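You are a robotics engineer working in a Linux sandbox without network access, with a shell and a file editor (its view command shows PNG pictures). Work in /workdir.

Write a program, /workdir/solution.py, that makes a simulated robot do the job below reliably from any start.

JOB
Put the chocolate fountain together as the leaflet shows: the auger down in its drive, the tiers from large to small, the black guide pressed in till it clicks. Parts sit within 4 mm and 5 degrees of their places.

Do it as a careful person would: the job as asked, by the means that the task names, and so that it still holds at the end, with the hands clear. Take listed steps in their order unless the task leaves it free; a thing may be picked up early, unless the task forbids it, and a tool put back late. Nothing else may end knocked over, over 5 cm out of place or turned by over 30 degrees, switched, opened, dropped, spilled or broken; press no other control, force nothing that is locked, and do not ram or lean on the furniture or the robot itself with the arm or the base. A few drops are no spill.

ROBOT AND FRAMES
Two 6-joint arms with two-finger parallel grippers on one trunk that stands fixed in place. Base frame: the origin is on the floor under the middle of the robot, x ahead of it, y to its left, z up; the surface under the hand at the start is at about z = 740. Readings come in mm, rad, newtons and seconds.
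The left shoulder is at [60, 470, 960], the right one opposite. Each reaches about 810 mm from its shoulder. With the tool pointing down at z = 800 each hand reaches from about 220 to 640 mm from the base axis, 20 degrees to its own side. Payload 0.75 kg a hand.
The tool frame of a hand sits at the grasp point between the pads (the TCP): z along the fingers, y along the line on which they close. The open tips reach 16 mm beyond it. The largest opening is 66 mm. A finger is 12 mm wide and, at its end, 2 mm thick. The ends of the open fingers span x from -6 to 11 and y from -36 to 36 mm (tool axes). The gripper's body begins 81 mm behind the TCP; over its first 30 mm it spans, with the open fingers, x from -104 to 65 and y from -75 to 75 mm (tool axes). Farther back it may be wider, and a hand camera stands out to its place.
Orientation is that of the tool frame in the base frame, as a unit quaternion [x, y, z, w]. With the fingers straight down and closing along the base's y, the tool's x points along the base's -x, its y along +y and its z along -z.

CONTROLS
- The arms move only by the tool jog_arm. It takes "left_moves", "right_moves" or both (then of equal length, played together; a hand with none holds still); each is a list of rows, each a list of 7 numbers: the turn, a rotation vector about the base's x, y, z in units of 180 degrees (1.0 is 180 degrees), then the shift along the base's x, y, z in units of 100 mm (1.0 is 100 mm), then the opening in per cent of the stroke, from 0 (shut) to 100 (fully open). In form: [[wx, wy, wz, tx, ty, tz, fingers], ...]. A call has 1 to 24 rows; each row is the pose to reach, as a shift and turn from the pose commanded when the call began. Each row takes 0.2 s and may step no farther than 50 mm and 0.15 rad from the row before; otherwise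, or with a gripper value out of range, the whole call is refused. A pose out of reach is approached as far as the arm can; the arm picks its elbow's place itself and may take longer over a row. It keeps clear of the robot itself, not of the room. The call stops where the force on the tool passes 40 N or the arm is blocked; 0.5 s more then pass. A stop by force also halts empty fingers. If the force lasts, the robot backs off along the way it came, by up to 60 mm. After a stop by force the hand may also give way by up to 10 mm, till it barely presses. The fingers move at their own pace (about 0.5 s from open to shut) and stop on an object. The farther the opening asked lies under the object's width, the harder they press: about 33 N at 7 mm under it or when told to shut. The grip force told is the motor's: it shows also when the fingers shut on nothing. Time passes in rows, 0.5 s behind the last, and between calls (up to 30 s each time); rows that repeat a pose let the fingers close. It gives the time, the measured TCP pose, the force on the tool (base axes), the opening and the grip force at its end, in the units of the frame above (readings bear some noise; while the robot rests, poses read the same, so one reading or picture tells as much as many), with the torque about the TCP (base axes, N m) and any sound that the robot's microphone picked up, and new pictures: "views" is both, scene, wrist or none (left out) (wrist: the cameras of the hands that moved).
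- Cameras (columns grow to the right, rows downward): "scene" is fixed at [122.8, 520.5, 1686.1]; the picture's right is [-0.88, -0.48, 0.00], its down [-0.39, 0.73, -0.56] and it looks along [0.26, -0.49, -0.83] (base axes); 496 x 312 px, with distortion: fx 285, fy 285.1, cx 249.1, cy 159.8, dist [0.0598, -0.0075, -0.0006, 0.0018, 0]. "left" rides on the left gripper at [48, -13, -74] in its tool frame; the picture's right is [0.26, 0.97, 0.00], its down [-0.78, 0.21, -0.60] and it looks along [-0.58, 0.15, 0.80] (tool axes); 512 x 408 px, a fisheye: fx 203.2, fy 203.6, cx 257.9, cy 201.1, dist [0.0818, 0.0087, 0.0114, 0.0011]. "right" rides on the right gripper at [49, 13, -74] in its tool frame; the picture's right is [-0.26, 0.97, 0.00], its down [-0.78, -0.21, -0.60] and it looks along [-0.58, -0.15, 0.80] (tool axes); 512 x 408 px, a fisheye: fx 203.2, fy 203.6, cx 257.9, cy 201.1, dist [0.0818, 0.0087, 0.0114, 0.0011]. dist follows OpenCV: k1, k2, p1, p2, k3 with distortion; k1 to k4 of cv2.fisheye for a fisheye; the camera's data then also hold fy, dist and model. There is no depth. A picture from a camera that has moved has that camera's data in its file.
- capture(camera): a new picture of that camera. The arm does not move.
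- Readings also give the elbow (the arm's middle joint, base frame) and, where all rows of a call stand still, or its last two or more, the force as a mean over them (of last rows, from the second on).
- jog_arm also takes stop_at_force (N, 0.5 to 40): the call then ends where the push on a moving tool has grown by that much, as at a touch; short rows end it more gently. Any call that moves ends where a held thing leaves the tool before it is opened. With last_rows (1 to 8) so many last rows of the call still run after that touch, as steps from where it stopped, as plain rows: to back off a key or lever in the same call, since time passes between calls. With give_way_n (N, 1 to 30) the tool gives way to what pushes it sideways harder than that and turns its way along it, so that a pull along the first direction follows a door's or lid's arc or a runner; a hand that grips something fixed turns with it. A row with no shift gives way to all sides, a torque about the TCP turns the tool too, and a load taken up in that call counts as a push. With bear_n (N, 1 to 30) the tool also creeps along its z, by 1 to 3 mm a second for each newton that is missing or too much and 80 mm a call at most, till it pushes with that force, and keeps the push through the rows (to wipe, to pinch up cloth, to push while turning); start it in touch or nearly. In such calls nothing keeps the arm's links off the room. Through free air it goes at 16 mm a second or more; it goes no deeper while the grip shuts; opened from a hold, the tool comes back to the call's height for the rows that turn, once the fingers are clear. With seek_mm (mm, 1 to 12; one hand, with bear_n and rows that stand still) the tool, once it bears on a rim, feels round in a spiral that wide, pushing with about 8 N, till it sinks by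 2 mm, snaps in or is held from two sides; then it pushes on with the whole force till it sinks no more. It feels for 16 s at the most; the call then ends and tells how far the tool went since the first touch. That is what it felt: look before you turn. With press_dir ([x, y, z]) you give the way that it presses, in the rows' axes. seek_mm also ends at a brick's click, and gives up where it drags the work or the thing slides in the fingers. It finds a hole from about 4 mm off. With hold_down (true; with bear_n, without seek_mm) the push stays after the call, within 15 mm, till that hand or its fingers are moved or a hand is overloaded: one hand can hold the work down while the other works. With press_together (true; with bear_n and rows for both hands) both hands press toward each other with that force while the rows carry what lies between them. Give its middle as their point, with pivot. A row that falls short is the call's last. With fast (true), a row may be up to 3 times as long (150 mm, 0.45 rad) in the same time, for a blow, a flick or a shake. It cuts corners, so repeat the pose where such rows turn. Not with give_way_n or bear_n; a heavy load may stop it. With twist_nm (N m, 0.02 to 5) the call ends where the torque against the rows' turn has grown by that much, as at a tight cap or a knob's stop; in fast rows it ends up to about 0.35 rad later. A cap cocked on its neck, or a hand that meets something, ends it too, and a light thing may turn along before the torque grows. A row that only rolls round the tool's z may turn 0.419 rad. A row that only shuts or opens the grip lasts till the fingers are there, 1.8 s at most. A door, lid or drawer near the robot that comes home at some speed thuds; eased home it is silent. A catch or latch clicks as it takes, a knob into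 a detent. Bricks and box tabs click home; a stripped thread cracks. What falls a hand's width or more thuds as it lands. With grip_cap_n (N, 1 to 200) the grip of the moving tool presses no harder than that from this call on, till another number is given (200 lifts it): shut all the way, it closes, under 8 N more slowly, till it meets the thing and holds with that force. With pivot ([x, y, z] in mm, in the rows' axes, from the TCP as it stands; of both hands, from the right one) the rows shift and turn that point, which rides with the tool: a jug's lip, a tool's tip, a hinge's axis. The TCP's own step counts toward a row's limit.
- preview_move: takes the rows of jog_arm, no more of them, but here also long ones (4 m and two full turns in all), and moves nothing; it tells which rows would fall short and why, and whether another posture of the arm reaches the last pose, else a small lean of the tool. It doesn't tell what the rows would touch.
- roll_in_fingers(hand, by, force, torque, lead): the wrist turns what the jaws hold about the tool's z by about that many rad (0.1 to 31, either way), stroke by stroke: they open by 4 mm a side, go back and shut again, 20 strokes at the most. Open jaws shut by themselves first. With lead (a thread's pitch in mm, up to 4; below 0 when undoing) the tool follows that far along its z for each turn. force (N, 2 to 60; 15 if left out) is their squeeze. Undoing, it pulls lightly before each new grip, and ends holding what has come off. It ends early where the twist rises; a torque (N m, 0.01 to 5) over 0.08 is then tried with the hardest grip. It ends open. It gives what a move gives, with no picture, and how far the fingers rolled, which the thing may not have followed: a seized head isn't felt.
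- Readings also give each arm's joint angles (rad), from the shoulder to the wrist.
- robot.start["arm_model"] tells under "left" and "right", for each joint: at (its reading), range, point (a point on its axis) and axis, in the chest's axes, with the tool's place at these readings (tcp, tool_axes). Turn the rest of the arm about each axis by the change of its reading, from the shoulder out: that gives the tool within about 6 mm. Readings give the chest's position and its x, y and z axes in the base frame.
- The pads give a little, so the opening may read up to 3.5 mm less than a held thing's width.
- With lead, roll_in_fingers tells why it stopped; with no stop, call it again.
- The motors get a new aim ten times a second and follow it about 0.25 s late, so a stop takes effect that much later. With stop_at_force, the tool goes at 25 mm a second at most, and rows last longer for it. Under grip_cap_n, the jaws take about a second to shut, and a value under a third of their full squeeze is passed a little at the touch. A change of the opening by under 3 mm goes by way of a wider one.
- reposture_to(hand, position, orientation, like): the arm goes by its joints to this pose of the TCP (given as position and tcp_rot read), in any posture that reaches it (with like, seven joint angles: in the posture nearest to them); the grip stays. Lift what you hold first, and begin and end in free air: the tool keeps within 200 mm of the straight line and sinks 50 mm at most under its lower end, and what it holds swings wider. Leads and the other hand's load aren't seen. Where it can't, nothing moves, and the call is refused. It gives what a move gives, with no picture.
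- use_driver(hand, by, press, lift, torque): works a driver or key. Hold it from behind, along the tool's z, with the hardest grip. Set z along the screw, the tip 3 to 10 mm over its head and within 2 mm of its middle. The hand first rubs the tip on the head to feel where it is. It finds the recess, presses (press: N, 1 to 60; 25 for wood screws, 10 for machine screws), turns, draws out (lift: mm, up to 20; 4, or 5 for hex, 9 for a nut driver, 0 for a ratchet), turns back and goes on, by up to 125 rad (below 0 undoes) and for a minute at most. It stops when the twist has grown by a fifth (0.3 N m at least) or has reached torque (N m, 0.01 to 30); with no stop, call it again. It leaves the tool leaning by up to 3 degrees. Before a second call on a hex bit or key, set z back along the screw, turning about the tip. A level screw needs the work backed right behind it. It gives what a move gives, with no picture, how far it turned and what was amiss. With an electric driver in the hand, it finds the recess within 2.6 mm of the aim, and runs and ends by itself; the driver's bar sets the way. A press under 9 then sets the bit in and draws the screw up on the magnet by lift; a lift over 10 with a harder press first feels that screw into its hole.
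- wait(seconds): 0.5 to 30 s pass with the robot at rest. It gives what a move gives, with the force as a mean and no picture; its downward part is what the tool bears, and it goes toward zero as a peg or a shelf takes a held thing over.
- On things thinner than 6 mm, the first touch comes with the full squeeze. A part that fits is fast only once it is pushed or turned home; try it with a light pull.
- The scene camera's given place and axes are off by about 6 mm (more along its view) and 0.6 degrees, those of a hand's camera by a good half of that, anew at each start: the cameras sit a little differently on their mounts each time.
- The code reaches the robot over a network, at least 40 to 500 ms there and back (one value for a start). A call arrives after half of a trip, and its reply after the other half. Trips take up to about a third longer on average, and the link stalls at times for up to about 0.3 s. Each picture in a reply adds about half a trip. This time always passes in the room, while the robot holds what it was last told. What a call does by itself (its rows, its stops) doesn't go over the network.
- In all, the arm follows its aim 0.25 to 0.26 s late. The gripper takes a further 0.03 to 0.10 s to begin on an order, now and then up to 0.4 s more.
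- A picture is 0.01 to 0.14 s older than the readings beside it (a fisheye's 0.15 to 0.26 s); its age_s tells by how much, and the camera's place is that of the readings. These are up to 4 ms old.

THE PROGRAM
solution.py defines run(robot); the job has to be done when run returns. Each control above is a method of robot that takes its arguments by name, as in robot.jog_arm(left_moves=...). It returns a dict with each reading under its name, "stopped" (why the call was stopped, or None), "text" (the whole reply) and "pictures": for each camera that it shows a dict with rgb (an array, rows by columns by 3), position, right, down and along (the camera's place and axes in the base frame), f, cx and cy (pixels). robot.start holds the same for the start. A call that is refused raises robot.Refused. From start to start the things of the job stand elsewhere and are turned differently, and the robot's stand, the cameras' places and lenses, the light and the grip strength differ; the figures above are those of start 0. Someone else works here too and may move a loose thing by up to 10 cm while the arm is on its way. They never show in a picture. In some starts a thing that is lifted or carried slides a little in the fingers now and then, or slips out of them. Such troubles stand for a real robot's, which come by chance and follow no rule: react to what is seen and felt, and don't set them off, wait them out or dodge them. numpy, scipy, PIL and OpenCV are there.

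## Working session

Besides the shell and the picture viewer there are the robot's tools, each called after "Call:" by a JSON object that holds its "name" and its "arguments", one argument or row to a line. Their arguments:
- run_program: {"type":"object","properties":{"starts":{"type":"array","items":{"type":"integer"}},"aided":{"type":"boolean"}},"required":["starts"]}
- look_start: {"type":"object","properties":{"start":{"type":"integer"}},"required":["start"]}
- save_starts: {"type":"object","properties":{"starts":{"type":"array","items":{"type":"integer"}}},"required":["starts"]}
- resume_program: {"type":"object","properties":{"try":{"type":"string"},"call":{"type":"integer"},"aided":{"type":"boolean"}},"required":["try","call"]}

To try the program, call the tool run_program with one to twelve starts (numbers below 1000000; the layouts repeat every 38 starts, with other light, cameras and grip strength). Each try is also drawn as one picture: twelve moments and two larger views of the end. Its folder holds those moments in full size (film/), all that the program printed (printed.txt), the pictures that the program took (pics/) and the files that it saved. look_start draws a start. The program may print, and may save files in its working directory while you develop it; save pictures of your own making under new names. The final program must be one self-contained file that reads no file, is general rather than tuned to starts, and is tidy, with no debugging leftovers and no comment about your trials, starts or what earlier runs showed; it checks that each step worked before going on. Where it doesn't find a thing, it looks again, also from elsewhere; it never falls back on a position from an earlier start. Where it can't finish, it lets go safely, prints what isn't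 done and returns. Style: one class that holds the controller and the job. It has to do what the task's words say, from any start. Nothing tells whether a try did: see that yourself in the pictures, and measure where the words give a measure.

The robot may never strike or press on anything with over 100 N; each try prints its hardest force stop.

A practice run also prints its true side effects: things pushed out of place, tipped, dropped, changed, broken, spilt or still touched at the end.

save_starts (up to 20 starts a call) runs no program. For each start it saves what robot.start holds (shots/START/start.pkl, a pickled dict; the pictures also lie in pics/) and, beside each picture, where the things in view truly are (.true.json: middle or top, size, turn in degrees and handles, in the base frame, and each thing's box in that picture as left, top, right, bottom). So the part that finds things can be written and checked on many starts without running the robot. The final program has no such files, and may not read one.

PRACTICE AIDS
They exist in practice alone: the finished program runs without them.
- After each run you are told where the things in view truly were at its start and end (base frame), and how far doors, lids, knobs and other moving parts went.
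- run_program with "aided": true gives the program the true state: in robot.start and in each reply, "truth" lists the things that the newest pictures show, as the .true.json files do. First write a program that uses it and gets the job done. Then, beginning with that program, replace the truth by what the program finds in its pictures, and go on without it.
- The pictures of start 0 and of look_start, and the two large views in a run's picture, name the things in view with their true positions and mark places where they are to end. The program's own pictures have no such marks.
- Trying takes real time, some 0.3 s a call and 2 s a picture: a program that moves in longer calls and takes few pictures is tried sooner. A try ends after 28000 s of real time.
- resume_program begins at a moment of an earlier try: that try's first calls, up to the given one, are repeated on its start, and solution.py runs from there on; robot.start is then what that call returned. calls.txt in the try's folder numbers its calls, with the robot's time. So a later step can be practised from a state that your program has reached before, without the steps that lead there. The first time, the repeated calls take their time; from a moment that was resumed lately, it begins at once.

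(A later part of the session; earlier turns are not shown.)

View /workdir/v/a.png

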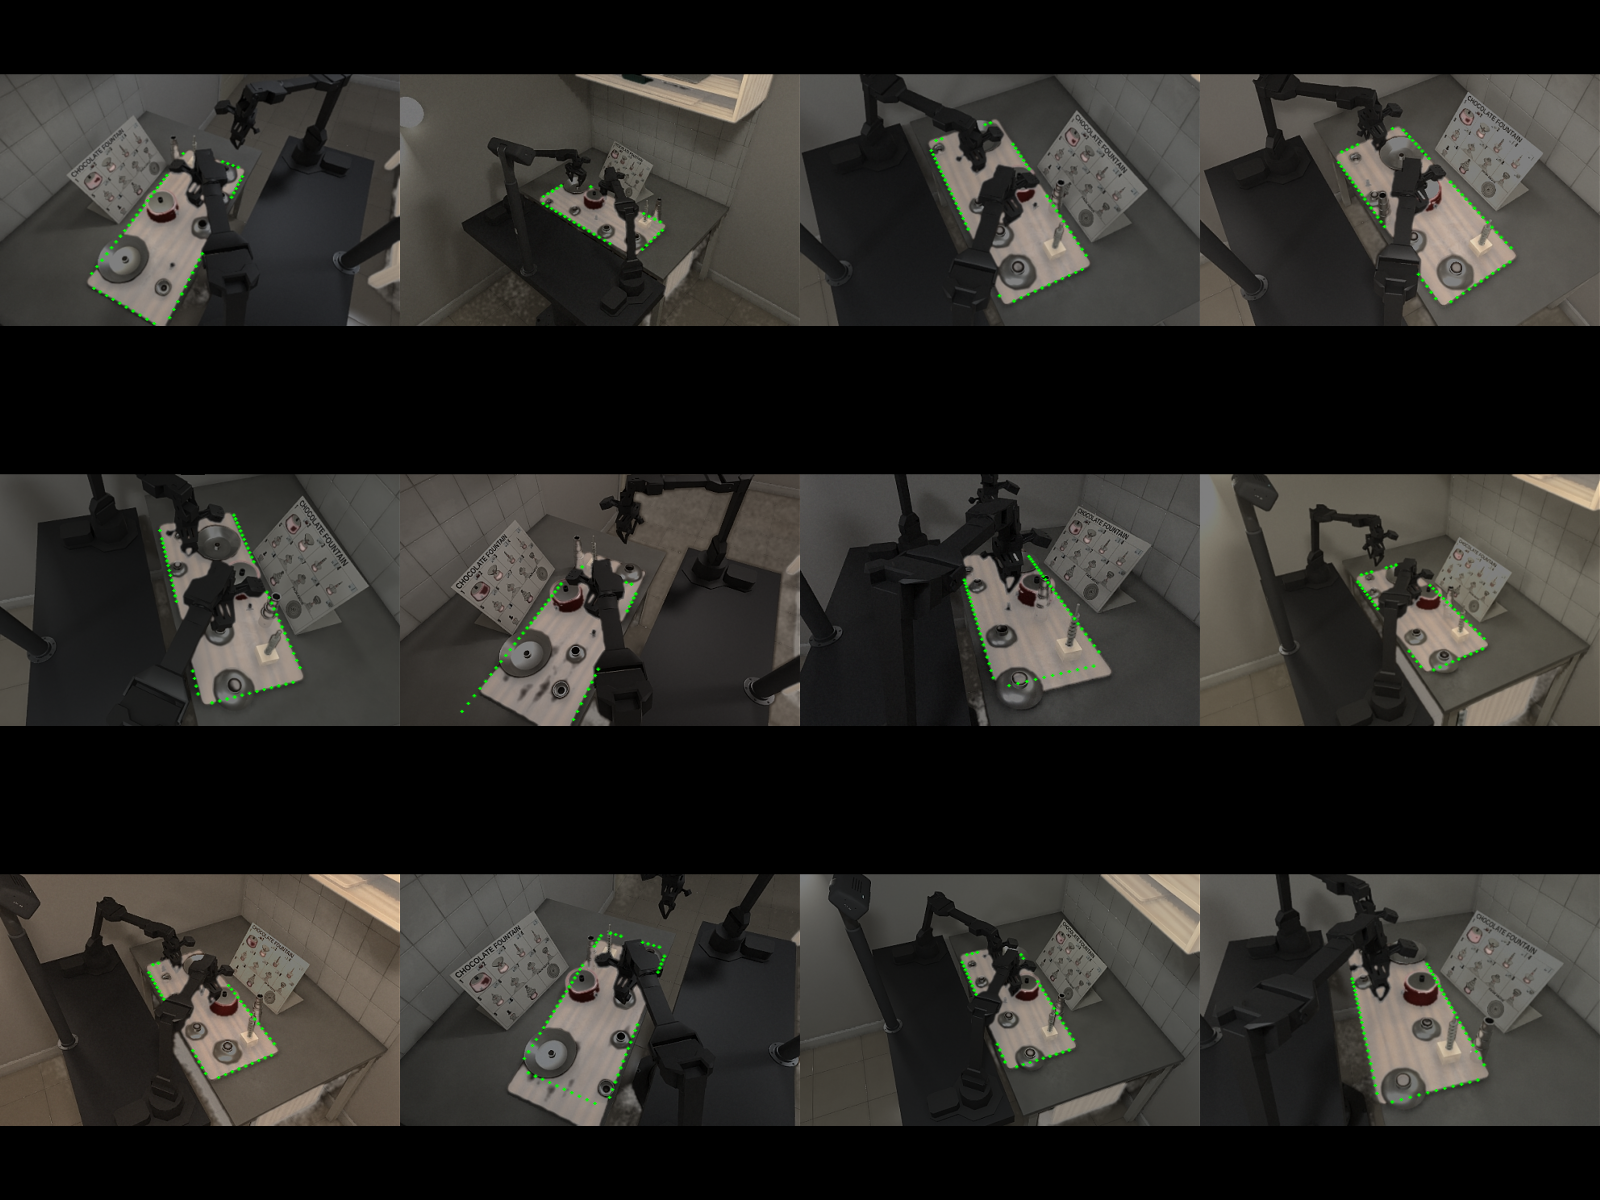

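```bash
cd /workdir && ls && ls src && wc -l src/*.py lib.py dev.py
```

```text
__pycache__
campose.pkl
dev.py
devlib.py
fing.py
fitlib.py
g1.py
g2.py
g3.py
g4.py
g5.py
g6.py
g7.py
geo.py
kin.py
lib.py
mont.py
pics
play.py
runs
shapefit.pkl
shapefit.py
sheet.py
shots
solution.py
src
start0
summ.py
survey.py
t1.py
t2.py
v
a_head.py
b_shapes.py
c_vision.py
d_arm.py
e_parts.py
f_control.py
g_seeing.py
h_handling.py
j_job.py
   80 src/a_head.py
   96 src/b_shapes.py
  223 src/c_vision.py
  108 src/d_arm.py
   36 src/e_parts.py
  184 src/f_control.py
   64 src/g_seeing.py
  278 src/h_handling.py
   50 src/j_job.py
   49 lib.py
   85 dev.py
 1253 total
```

```bash
cd /workdir && cat src/a_head.py src/b_shapes.py src/c_vision.py
```

```text
"""Assemble the chocolate fountain with two soft arms, guided by the hand cameras."""
from types import SimpleNamespace

import cv2
import numpy as np
from scipy.sparse.csgraph import shortest_path
from scipy.spatial import cKDTree
from scipy.spatial.transform import Rotation

UP = np.array([0.0, 0.0, 1.0])
EYE = np.eye(3)


def turn(vector):
    return Rotation.from_rotvec(np.array(vector, float)).as_matrix()


def turn_of(matrix):
    return Rotation.from_matrix(matrix).as_rotvec()


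def length(v):
    return np.linalg.norm(v, axis=-1)


def unit(v):
    return v / (length(v)[..., None] + 1e-12)


def pose(rotation=EYE, position=(0, 0, 0)):
    """A 4 x 4 frame, or an array of them."""
    out = np.zeros(np.broadcast_shapes(np.shape(rotation)[:-2], np.shape(position)[:-1]) + (4, 4))
    out[..., :3, :3], out[..., :3, 3], out[..., 3, 3] = rotation, position, 1
    return out


def inverse(frame):
    return np.linalg.inv(frame)


def carry(frame, points):
    return np.asarray(points) @ frame[:3, :3].T + frame[:3, 3]


def local(frame, points):
    return (np.asarray(points) - frame[:3, 3]) @ frame[:3, :3]


def shifted(frame, shift):
    return pose(frame[..., :3, :3], frame[..., :3, 3] + shift)


def twisted(frame, twist):
    """The frame, shifted by twist[:3] and turned about its own origin by twist[3:]."""
    return pose(turn(twist[..., 3:]) @ frame[:3, :3], frame[:3, 3] + twist[..., :3])


def twist_between(start, end):
    return np.r_[end[:3, 3] - start[:3, 3], turn_of(end[:3, :3] @ start[:3, :3].T)]


def twists(frame, axes, centre):
    """Columns of the twists of a frame that turns about the given axes through centre."""
    axes = np.atleast_2d(axes)
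    return np.hstack([np.cross(axes, frame[:3, 3] - centre), axes]).T


def slides(directions):
    directions = np.atleast_2d(directions)
    return np.hstack([directions, 0 * directions]).T


def eased(steps):
    """A column of shares up to 1 that starts and ends gently and takes about so many full steps."""
    gaps = np.r_[0.3, 0.7, np.ones(max(int(np.ceil(steps)) - 2, 0)), 0.7, 0.3] if steps > 1 else np.ones(1)
    return (np.cumsum(gaps) / gaps.sum())[:, None]


def backed(tool, distance):
    return shifted(tool, -distance * tool[..., :3, 2])


# ---------------------------------------------------------------- the parts (mm)

AUGER_PITCH = 16.15


def solid(*rows, wires=None, hull=None):
    """A solid of revolution from rows of (radius, height, mark), going up its outside.

    Mark 1: the circle shows as a line; 0: only as a silhouette; -1: never; -2: nor does the next face.
    `wires` gives further edges, `hull` a wider profile that holds them.
    """
    rows = np.array(rows, float)
    hull = rows[:, :2] if hull is None else np.array(hull, float)
    radius, height = hull.max(0)
    empty = np.ones((int(height) + 200, int(radius) + 100), np.uint8)
    cv2.fillPoly(empty, [np.rint(hull + [0, 100]).astype(np.int32)], 0)
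    field = cv2.distanceTransform(empty, cv2.DIST_L2, 5)
    rims = [(r, z) for a, b in zip(hull, hull[1:]) for r, z in np.linspace(a, b, int(length(b - a) / 25) + 2)[1:]]
    skin = [(r * np.cos(a), r * np.sin(a), z, 2) for r, z in rims
            for a in np.linspace(0, 2 * np.pi, int(r / 6) + 3, endpoint=False)]
    return SimpleNamespace(
        profile=rows[:, :2], marks=rows[:, 2], wires=wires, radius=radius, height=height, middle=UP * height / 2,
        balls=np.array(skin), gap=lambda p: lookup(field, np.stack([length(p[..., :2]), p[..., 2] + 100], -1)))


def block(low, high, wires=None):
    middle, half = np.add(low, high) / 2, np.subtract(high, low) / 2
    return SimpleNamespace(profile=None, wires=wires, middle=middle,
                           gap=lambda p: length(np.maximum(np.abs(p - middle) - half, 0)))


def body(shape, frame):
    return SimpleNamespace(shape=shape, frame=frame, free={}, support=0.0, count=0)


def tier(radius, height, bore):
    collar, shoulder = bore + 2.6, height - 15
    dome = [(collar + f * (radius - collar), g * shoulder, 0) for f, g in ((0.85, 0.395), (0.6, 0.735), (0.3, 0.95))]
    return solid((bore, shoulder - 2, -2), (radius - 1, 0, -2), (radius, 0.5, 1), *dome, (collar, shoulder, 1),
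                 (collar, height, 1), (bore, height, 1), (bore, shoulder - 2, -1))


def flight_edges(eye):
    heights = np.arange(23, 168.1, AUGER_PITCH / 14)
    angles = 2 * np.pi * (heights - 164) / AUGER_PITCH
    points = np.c_[11 * np.cos(angles), 11 * np.sin(angles), heights]
    for a, b, nearness in zip(points, points[1:], np.cos(angles - np.arctan2(eye[1], eye[0]))):
        below = eye[2] < a[2]
        lower, upper = nearness > 0 or below, (nearness > 0) == below
        for lift in [-0.7] * int(lower) + [0.7] * int(upper):
            if abs(nearness) < 0.87:
                yield a + lift * UP, b + lift * UP


def board_edges(eye):
    for axis, half, width in ((0, 180, 420), (1, 420, 180)):
        for side in (-1, 1):
            middle = side * width * EYE[1 - axis] - UP * (14 if side * eye[1 - axis] > width else 1)
            yield middle - (half - 25) * EYE[axis], middle + (half - 25) * EYE[axis]


def holder_edges(eye):
    corners = np.array([(30, 30, 0), (-30, 30, 0), (-30, -30, 0), (30, -30, 0), (30, 30, 0)], float)
    for a, b in zip(corners, corners[1:]):
        yield a + 45 * UP, b + 45 * UP
        if (eye - a) @ (a + b) > 0:
            yield from ((a, b), (a, a + 45 * UP), (b, b + 45 * UP))


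SHAPES = {
    "board": block((-180, -420, -14), (180, 420, 0), board_edges),
    "holder": block((-30, -30, 0), (30, 30, 45), holder_edges),
    "base": solid((0, 3, -2), (79.3, 3, 0), (71, 67.5, 0), (69.2, 72.6, 0), (60, 75, 1), (11, 75, 1), (11, 96, 0),
                  (10, 97, 0), (0, 97, -1),
                  hull=((0, 0), (89, 0), (89, 45), (73, 50), (70, 75), (11, 75), (11, 97), (0, 97))),
    "basin": solid((11.4, 0, -2), (61.6, 0, 0), (97.3, 37, 0), (96.8, 38, 1), (60.6, 2.5, 1), (13.3, 2.5, -1),
                   (13.3, 21.6, 0), (11.4, 21.6, 1), (11.4, 0, -1)),
    "column": solid((14, 0, -2), (24.8, 0, 0), (24.8, 75.5, 1), (21.8, 76, -1), (21.8, 116, 1), (18.8, 116.5, -1),
                    (18.8, 152.3, 1), (15.8, 153, -1), (15.8, 185.2, 1), (12.8, 185.2, 1), (12.8, 0, -1)),
    "auger": solid((0, 0, -2), (3.5, 0, 0), (4.9, 2.5, 0), (4.9, 16.5, 0), (3.9, 17, -1), (3.9, 206.7, 0),
                   (0, 206.7, -1), wires=flight_edges,
                   hull=((0, 0), (5, 0), (11, 20), (11, 169), (4, 169), (4, 207), (0, 207))),
    "large": tier(71.3, 40.7, 22.5),
    "middle": tier(57.2, 36.7, 19.5),
    "small": tier(43.3, 33.5, 16.5),
    "crown": solid((16.5, 0, -2), (19.6, 0, 0), (19.6, 12.7, 0), (26.9, 16.7, 1), (26.9, 27.7, 1), (24.8, 27.7, 1),
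                   (24.8, 18.8, 1), (12.9, 15, 1), (12.9, 12, -1), (16.5, 12, -1)),
    "guide": solid((5.3, 0, -2), (8, 0, 0), (8, 33.8, 1), (5.3, 33.8, 1), (5.3, 0, -1),
                   hull=((0, 0), (13, 0), (17, 10), (17, 13), (8, 13), (8, 34), (0, 34))),
}
SURROUNDINGS = (block((-900, -900, -99), (900, 900, -14)), block((225, -450, -14), (900, 200, 60)),
                block((245, -450, 60), (900, 200, 140)), block((270, -450, 140), (900, 200, 255)),
                block((-900, 640, -14), (900, 900, 900)))
PLATFORM = block((-300, -700, 0), (180, 700, 835))


# ---------------------------------------------------------------- cameras and outline fitting

def project(shot, points):
    d = local(shot.frame, points)
    x, y, z, k = d[..., 0], d[..., 1], d[..., 2], shot.dist
    if shot.fisheye:
        r = np.hypot(x, y) + 1e-9
        t = np.minimum(np.arctan2(r, z), 1.5)
        t2 = t * t
        s = t * (1 + t2 * (k[0] + t2 * (k[1] + t2 * (k[2] + t2 * k[3])))) / r
        u, v = x * s, y * s
    else:
        a, b = np.clip(x / np.maximum(z, 1), -1.5, 1.5), np.clip(y / np.maximum(z, 1), -1.5, 1.5)
        r2 = a * a + b * b
        s = 1 + r2 * (k[0] + r2 * (k[1] + r2 * k[4]))
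        u = a * s + 2 * k[2] * a * b + k[3] * (r2 + 2 * a * a)
        v = b * s + k[2] * (r2 + 2 * b * b) + 2 * k[3] * a * b
    return np.stack([u, v], -1) * shot.focal + shot.centre


def make_shot(picture):
    axes = np.array([picture["right"], picture["down"], picture["along"]], float).T
    rgb = np.asarray(picture["rgb"])[..., :3]
    shot = SimpleNamespace(
        frame=pose(Rotation.from_matrix(axes).as_matrix(), picture["position"]), rgb=rgb,
        fisheye=picture.get("model") == "fisheye", dist=np.asarray(picture["dist"], float),
        focal=np.array([picture["f"], picture.get("fy", picture["f"])]),
        centre=np.array([picture["cx"], picture["cy"]]), free={})
    shot.image = cv2.GaussianBlur((rgb.astype(np.float32) / 255) ** 2.2, (0, 0), 0.6)
    rows, columns = np.mgrid[:rgb.shape[0], :rgb.shape[1]]
    inside = np.hypot(columns - shot.centre[0], rows - shot.centre[1]) < (246 if shot.fisheye else 1e4)
    shot.depth = np.pad(np.where(inside, 1e4, 0)[2:-2, 2:-2], 2).astype(np.float32)
    return shot


def cover(shot, centres, radii):
    """Enter balls into a shot's map of how far it can see at each pixel."""
    eye = shot.frame[:3, 3]
    distances = length(centres - eye)
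    for i in np.argsort(-distances):
        ray = (centres[i] - eye) / distances[i]
        if distances[i] > radii[i] + 12 and ray @ shot.frame[:3, 2] > 0.15:
            across = unit(np.cross(ray, shot.frame[:3, 1] + 1e-3))
            a = np.linspace(0, 2 * np.pi, 12, endpoint=False)[:, None]
            spread = np.tan(np.arcsin(radii[i] / distances[i]) + 0.012)
            ring = eye + ray + spread * (np.cos(a) * across + np.sin(a) * np.cross(ray, across))
            ball = cv2.fillConvexPoly(np.zeros(shot.depth.shape, np.uint8), np.rint(project(shot, ring)).astype(int), 1)
            np.minimum(shot.depth, distances[i], out=shot.depth, where=ball > 0)


def lookup(image, pixels):
    """The nearest pixels of an image; those outside take the value at its border."""
    ij = np.rint(pixels).astype(int)
    return image[np.clip(ij[..., 1], 0, image.shape[0] - 1), np.clip(ij[..., 0], 0, image.shape[1] - 1)]


def hidden(profile, points, eye):
    """Which points a solid of revolution hides from the eye (all in the solid's frame)."""
    distance = length(eye - points)[:, None]
    d = (eye - points) / distance
    step = np.diff(profile, axis=0)
    dz = np.where(np.abs(step[:, 1]) < 1e-3, 1e-3, step[:, 1])
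    u0, u1 = (points[:, 2:] - profile[:-1, 1]) / dz, d[:, 2:] / dz
    r0, r1 = profile[:-1, 0] + step[:, 0] * u0, step[:, 0] * u1
    a = (d[:, :2] ** 2).sum(1, keepdims=True) - r1 * r1 + 1e-12
    b = (points[:, :2] * d[:, :2]).sum(1, keepdims=True) - r0 * r1
    square = b * b - a * ((points[:, :2] ** 2).sum(1, keepdims=True) - r0 * r0)
    out = np.zeros(len(points), bool)
    for sign in (-1, 1):
        t = (sign * np.sqrt(np.maximum(square, 0)) - b) / a
        u = u0 + u1 * t
        out |= ((square > 0) & (t > 0.05) & (t < distance) & (u >= 0) & (u <= 1)).any(1)
    return out


def outline(shape, eye, step):
    """Points, tangents and outward normals of the edges that a shape shows to the eye."""
    found = [np.zeros((0, 9))]
    if shape.profile is not None:
        r, z = shape.profile.T
        along = unit(np.diff(shape.profile, axis=0))
        nr, nz = along[:, 1], -along[:, 0]
        reach, facing = np.hypot(*eye[:2]) + 1e-9, np.arctan2(eye[1], eye[0])
        level = nr * r[:-1] + nz * (z[:-1] - eye[2])
        for i in range(len(r) - 1):
            if i and r[i] > 0.5 and shape.marks[i] >= 0:
                a = np.linspace(0, 2 * np.pi, max(10, int(2 * np.pi * r[i] / step)), endpoint=False)
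                below, above = (nr[j] * reach * np.cos(a) > level[j] for j in (i - 1, i))
                a = a[(below != above) | (below & (shape.marks[i] > 0))] + facing
                c, s, m = np.cos(a), np.sin(a), unit(np.array([nr[i - 1] + nr[i], nz[i - 1] + nz[i]]))
                found.append(np.c_[r[i] * c, r[i] * s, z[i] + 0 * a, -s, c, 0 * a, m[0] * c, m[0] * s, m[1] + 0 * a])
            if abs(nr[i]) * reach > abs(level[i]) and shape.marks[i] > -2:
                count = int(round(np.hypot(r[i + 1] - r[i], z[i + 1] - z[i]) / step))
                f = np.tile((np.arange(count) + 0.5) / max(count, 1), 2)
                a = facing + np.repeat([-1, 1], count) * np.arccos(level[i] / (nr[i] * reach))
                c, s, radius = np.cos(a), np.sin(a), r[i] + f * (r[i + 1] - r[i])
                found.append(np.c_[radius * c, radius * s, z[i] + f * (z[i + 1] - z[i]), along[i, 0] * c,
                                   along[i, 0] * s, along[i, 1] + 0 * a, nr[i] * c, nr[i] * s, nz[i] + 0 * a])
    for start, end in shape.wires(eye) if shape.wires else ():
        count = max(1, int(round(length(end - start) / step)))
        f = (np.arange(count)[:, None] + 0.5) / count
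        found.append(np.c_[start + f * (end - start), np.tile(unit(end - start), (count, 1)), np.zeros((count, 3))])
    return np.split(np.vstack(found), 3, axis=1)


def visible_edges(shot, frame, body, bodies, spacing):
    """The edges of a body, standing at frame, that the shot can show."""
    eye = shot.frame[:3, 3]
    eye_in_body = local(frame, eye)
    distance = max(length(eye_in_body - body.shape.middle), 60)
    points, tangents, normals = outline(body.shape, eye_in_body, spacing * distance / shot.focal[0])
    lifted = carry(frame, points + 0.3 * normals)
    seen = lookup(shot.depth, project(shot, lifted)) > length(lifted - eye)
    for other in bodies:
        if other.shape.profile is not None and seen.any():
            seen[seen] = ~hidden(other.shape.profile, local(other.frame, lifted[seen]), local(other.frame, eye))
    return carry(frame, points[seen]), tangents[seen] @ frame[:3, :3].T


def edge_strength(shot, pixels, normals, offsets):
    """The change of light across each edge point at the given offsets along its normal, and its contrast."""
    grid = np.r_[offsets[0] - 0.5, offsets, offsets[-1] + 0.5]
    line = pixels[:, None] + grid[None, :, None] * normals[:, None]
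    side = (normals[:, ::-1] * [-1, 1])[:, None]
    colour = 0
    for k in (-1, 0, 1):
        at = (line + k * side).astype(np.float32)
        colour = colour + cv2.remap(shot.image, at[..., 0], at[..., 1], cv2.INTER_CUBIC,
                                    borderMode=cv2.BORDER_REPLICATE) / 3
    change = np.sqrt(((colour[:, 2:] - colour[:, :-2]) ** 2).mean(-1))
    return np.stack([change, change / (np.maximum(colour[:, 1:-1].mean(-1), 0) + 0.01) ** 0.7], -1)


def edge_tables(strength, offsets, spread):
    """For each edge point and offset: how well nearby image edges support it, and where they lie."""
    (middle, contrast), before, after = strength[:, 1:-1].transpose(2, 0, 1), strength[:, :-2, 0], strength[:, 2:, 0]
    weight = ((middle > before) & (middle >= after)) * contrast ** 2 / (contrast ** 2 + 0.08 ** 2)
    place = offsets[1:-1] + 0.5 * np.clip((after - before) / (2 * (2 * middle - before - after) + 1e-9), -0.5, 0.5)
    kernel = np.exp(-0.5 * ((offsets[1:-1, None] - offsets) / spread) ** 2)
    total = weight @ kernel
    return total / (total + 0.3) * 1.3, (weight * place) @ kernel / (total + 1e-9)


def fit_outlines(shots, bodies, search=0.0, starts=150, spacing=3.0):
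    """Move shots and bodies so that the bodies' edges lie on those of the pictures.

    Each has `free`, a dict of named 6 x n matrices: its twists per standard deviation of
    unknowns that it may share with others. `search` is the farthest shift tried, in pixels.
    Frames are changed in place; each body gets `support`, the share of its edges that was found.
    """
    things, slots, size = shots + bodies, {}, 0
    for thing in things:
        for name, columns in thing.free.items():
            if name not in slots:
                slots[name] = slice(size, size + columns.shape[1])
                size += columns.shape[1]
    bases, origins = {}, [thing.frame for thing in things]
    for thing in things:
        bases[id(thing)] = np.zeros((6, size))
        for name, columns in thing.free.items():
            bases[id(thing)][:, slots[name]] = columns
    x, information = np.zeros(size), np.eye(size)
    rounds = [(search, (4, 2.5, 1.5, 1))] * (search > 8) + [(min(search, 8), (2, 1.3, 0.9))] * (search > 0)
    for number, (span, spreads) in enumerate(rounds + [(0, (1.2, 0.8)), (0, (0.7, 0.6))]):
        offsets = np.arange(-np.ceil(span) - 4, np.ceil(span) + 4.1, 0.5)
        rows, strengths, owners = [], [], []
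        for shot in shots:
            for index, body in enumerate(bodies):
                if getattr(body, "only", None) not in (None, shot):
                    continue
                points, tangents = visible_edges(shot, body.frame, body, bodies, spacing * (1.5 if span > 8 else 1))
                if len(points) == 0:
                    continue
                pixels = project(shot, points)
                slope = np.stack([project(shot, points + 0.01 * e) - pixels for e in EYE], -1) / 0.01
                normals = unit(np.einsum("nij,nj->ni", slope, tangents))[:, ::-1] * [1, -1]
                g = np.einsum("ni,nij->nj", normals, slope)
                rows.append(np.c_[g, np.cross(points - body.frame[:3, 3], g)] @ bases[id(body)]
                            - np.c_[g, np.cross(points - shot.frame[:3, 3], g)] @ bases[id(shot)])
                strengths.append(edge_strength(shot, pixels, normals, offsets))
                owners.append(np.full(len(points), index))
        if not rows:
            owners, support = np.zeros(0, int), np.zeros((1, 0))
            break
        slope, strength, owners = np.vstack(rows), np.vstack(strengths), np.concatenate(owners)
        steps = np.zeros((1, size))
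        if span:
            steps = np.random.default_rng(number).normal(size=(starts // (number + 1), size))
            steps[0] = 0
            steps /= np.maximum(1, 1.3 * np.percentile(np.abs(steps @ slope.T), 90, axis=1) / span)[:, None]
        for spread in spreads:
            weights, places = edge_tables(strength, offsets, spread)
            share = 1 / (0.6 + spread) ** 2
            for _ in range(5):
                now = steps @ slope.T
                at = np.arange(len(slope)), np.clip(np.rint(2 * (now - offsets[0])).astype(int), 0, len(offsets) - 1)
                support = weights[at]
                information = slope.T @ (slope * (support.mean(0) * share + 1e-4)[:, None]) + np.eye(size)
                pull = (support * np.clip(places[at] - now, -2 * spread, 2 * spread) * share) @ slope - x - steps
                steps = steps + np.linalg.solve(information, pull.T).T * (1.3 if span else 1.0)
            order = np.argsort(0.5 * ((x + steps) ** 2).sum(1) - 0.5 * support.sum(1))
            steps, support = steps[order[:max(1, len(order) // 2)]], support[order]
        x = x + steps[0]
        for thing, origin in zip(things, origins):
            thing.frame = twisted(origin, bases[id(thing)] @ x)
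    for index, body in enumerate(bodies):
        body.count = int((owners == index).sum())
        body.support = float(support[0, owners == index].mean()) if body.count else 0.0
    spread = np.linalg.inv(information)
    return SimpleNamespace(value={name: x[at] for name, at in slots.items()},
                           spread={name: spread[at, at] for name, at in slots.items()},
                           score=float(support[0].sum() - x @ x))


def wood_only(shot):
    """A copy of the shot that shows only where it is brown."""
    image = cv2.GaussianBlur(shot.image, (0, 0), 0.7) + 0.002
    warmth = np.log(image[..., 0] / image[..., 2])
    grey = np.percentile(warmth[(shot.depth > 5000) & (image[..., 1] > 0.1)], 35)
    brown = np.clip((warmth - grey - 0.3) / 0.25, 0, 1) * (image[..., 0] < 4 * image[..., 1])
    return SimpleNamespace(**{**vars(shot), "image": cv2.merge([cv2.GaussianBlur(0.2 + 0.3 * brown, (0, 0), 0.8)] * 3)})
```

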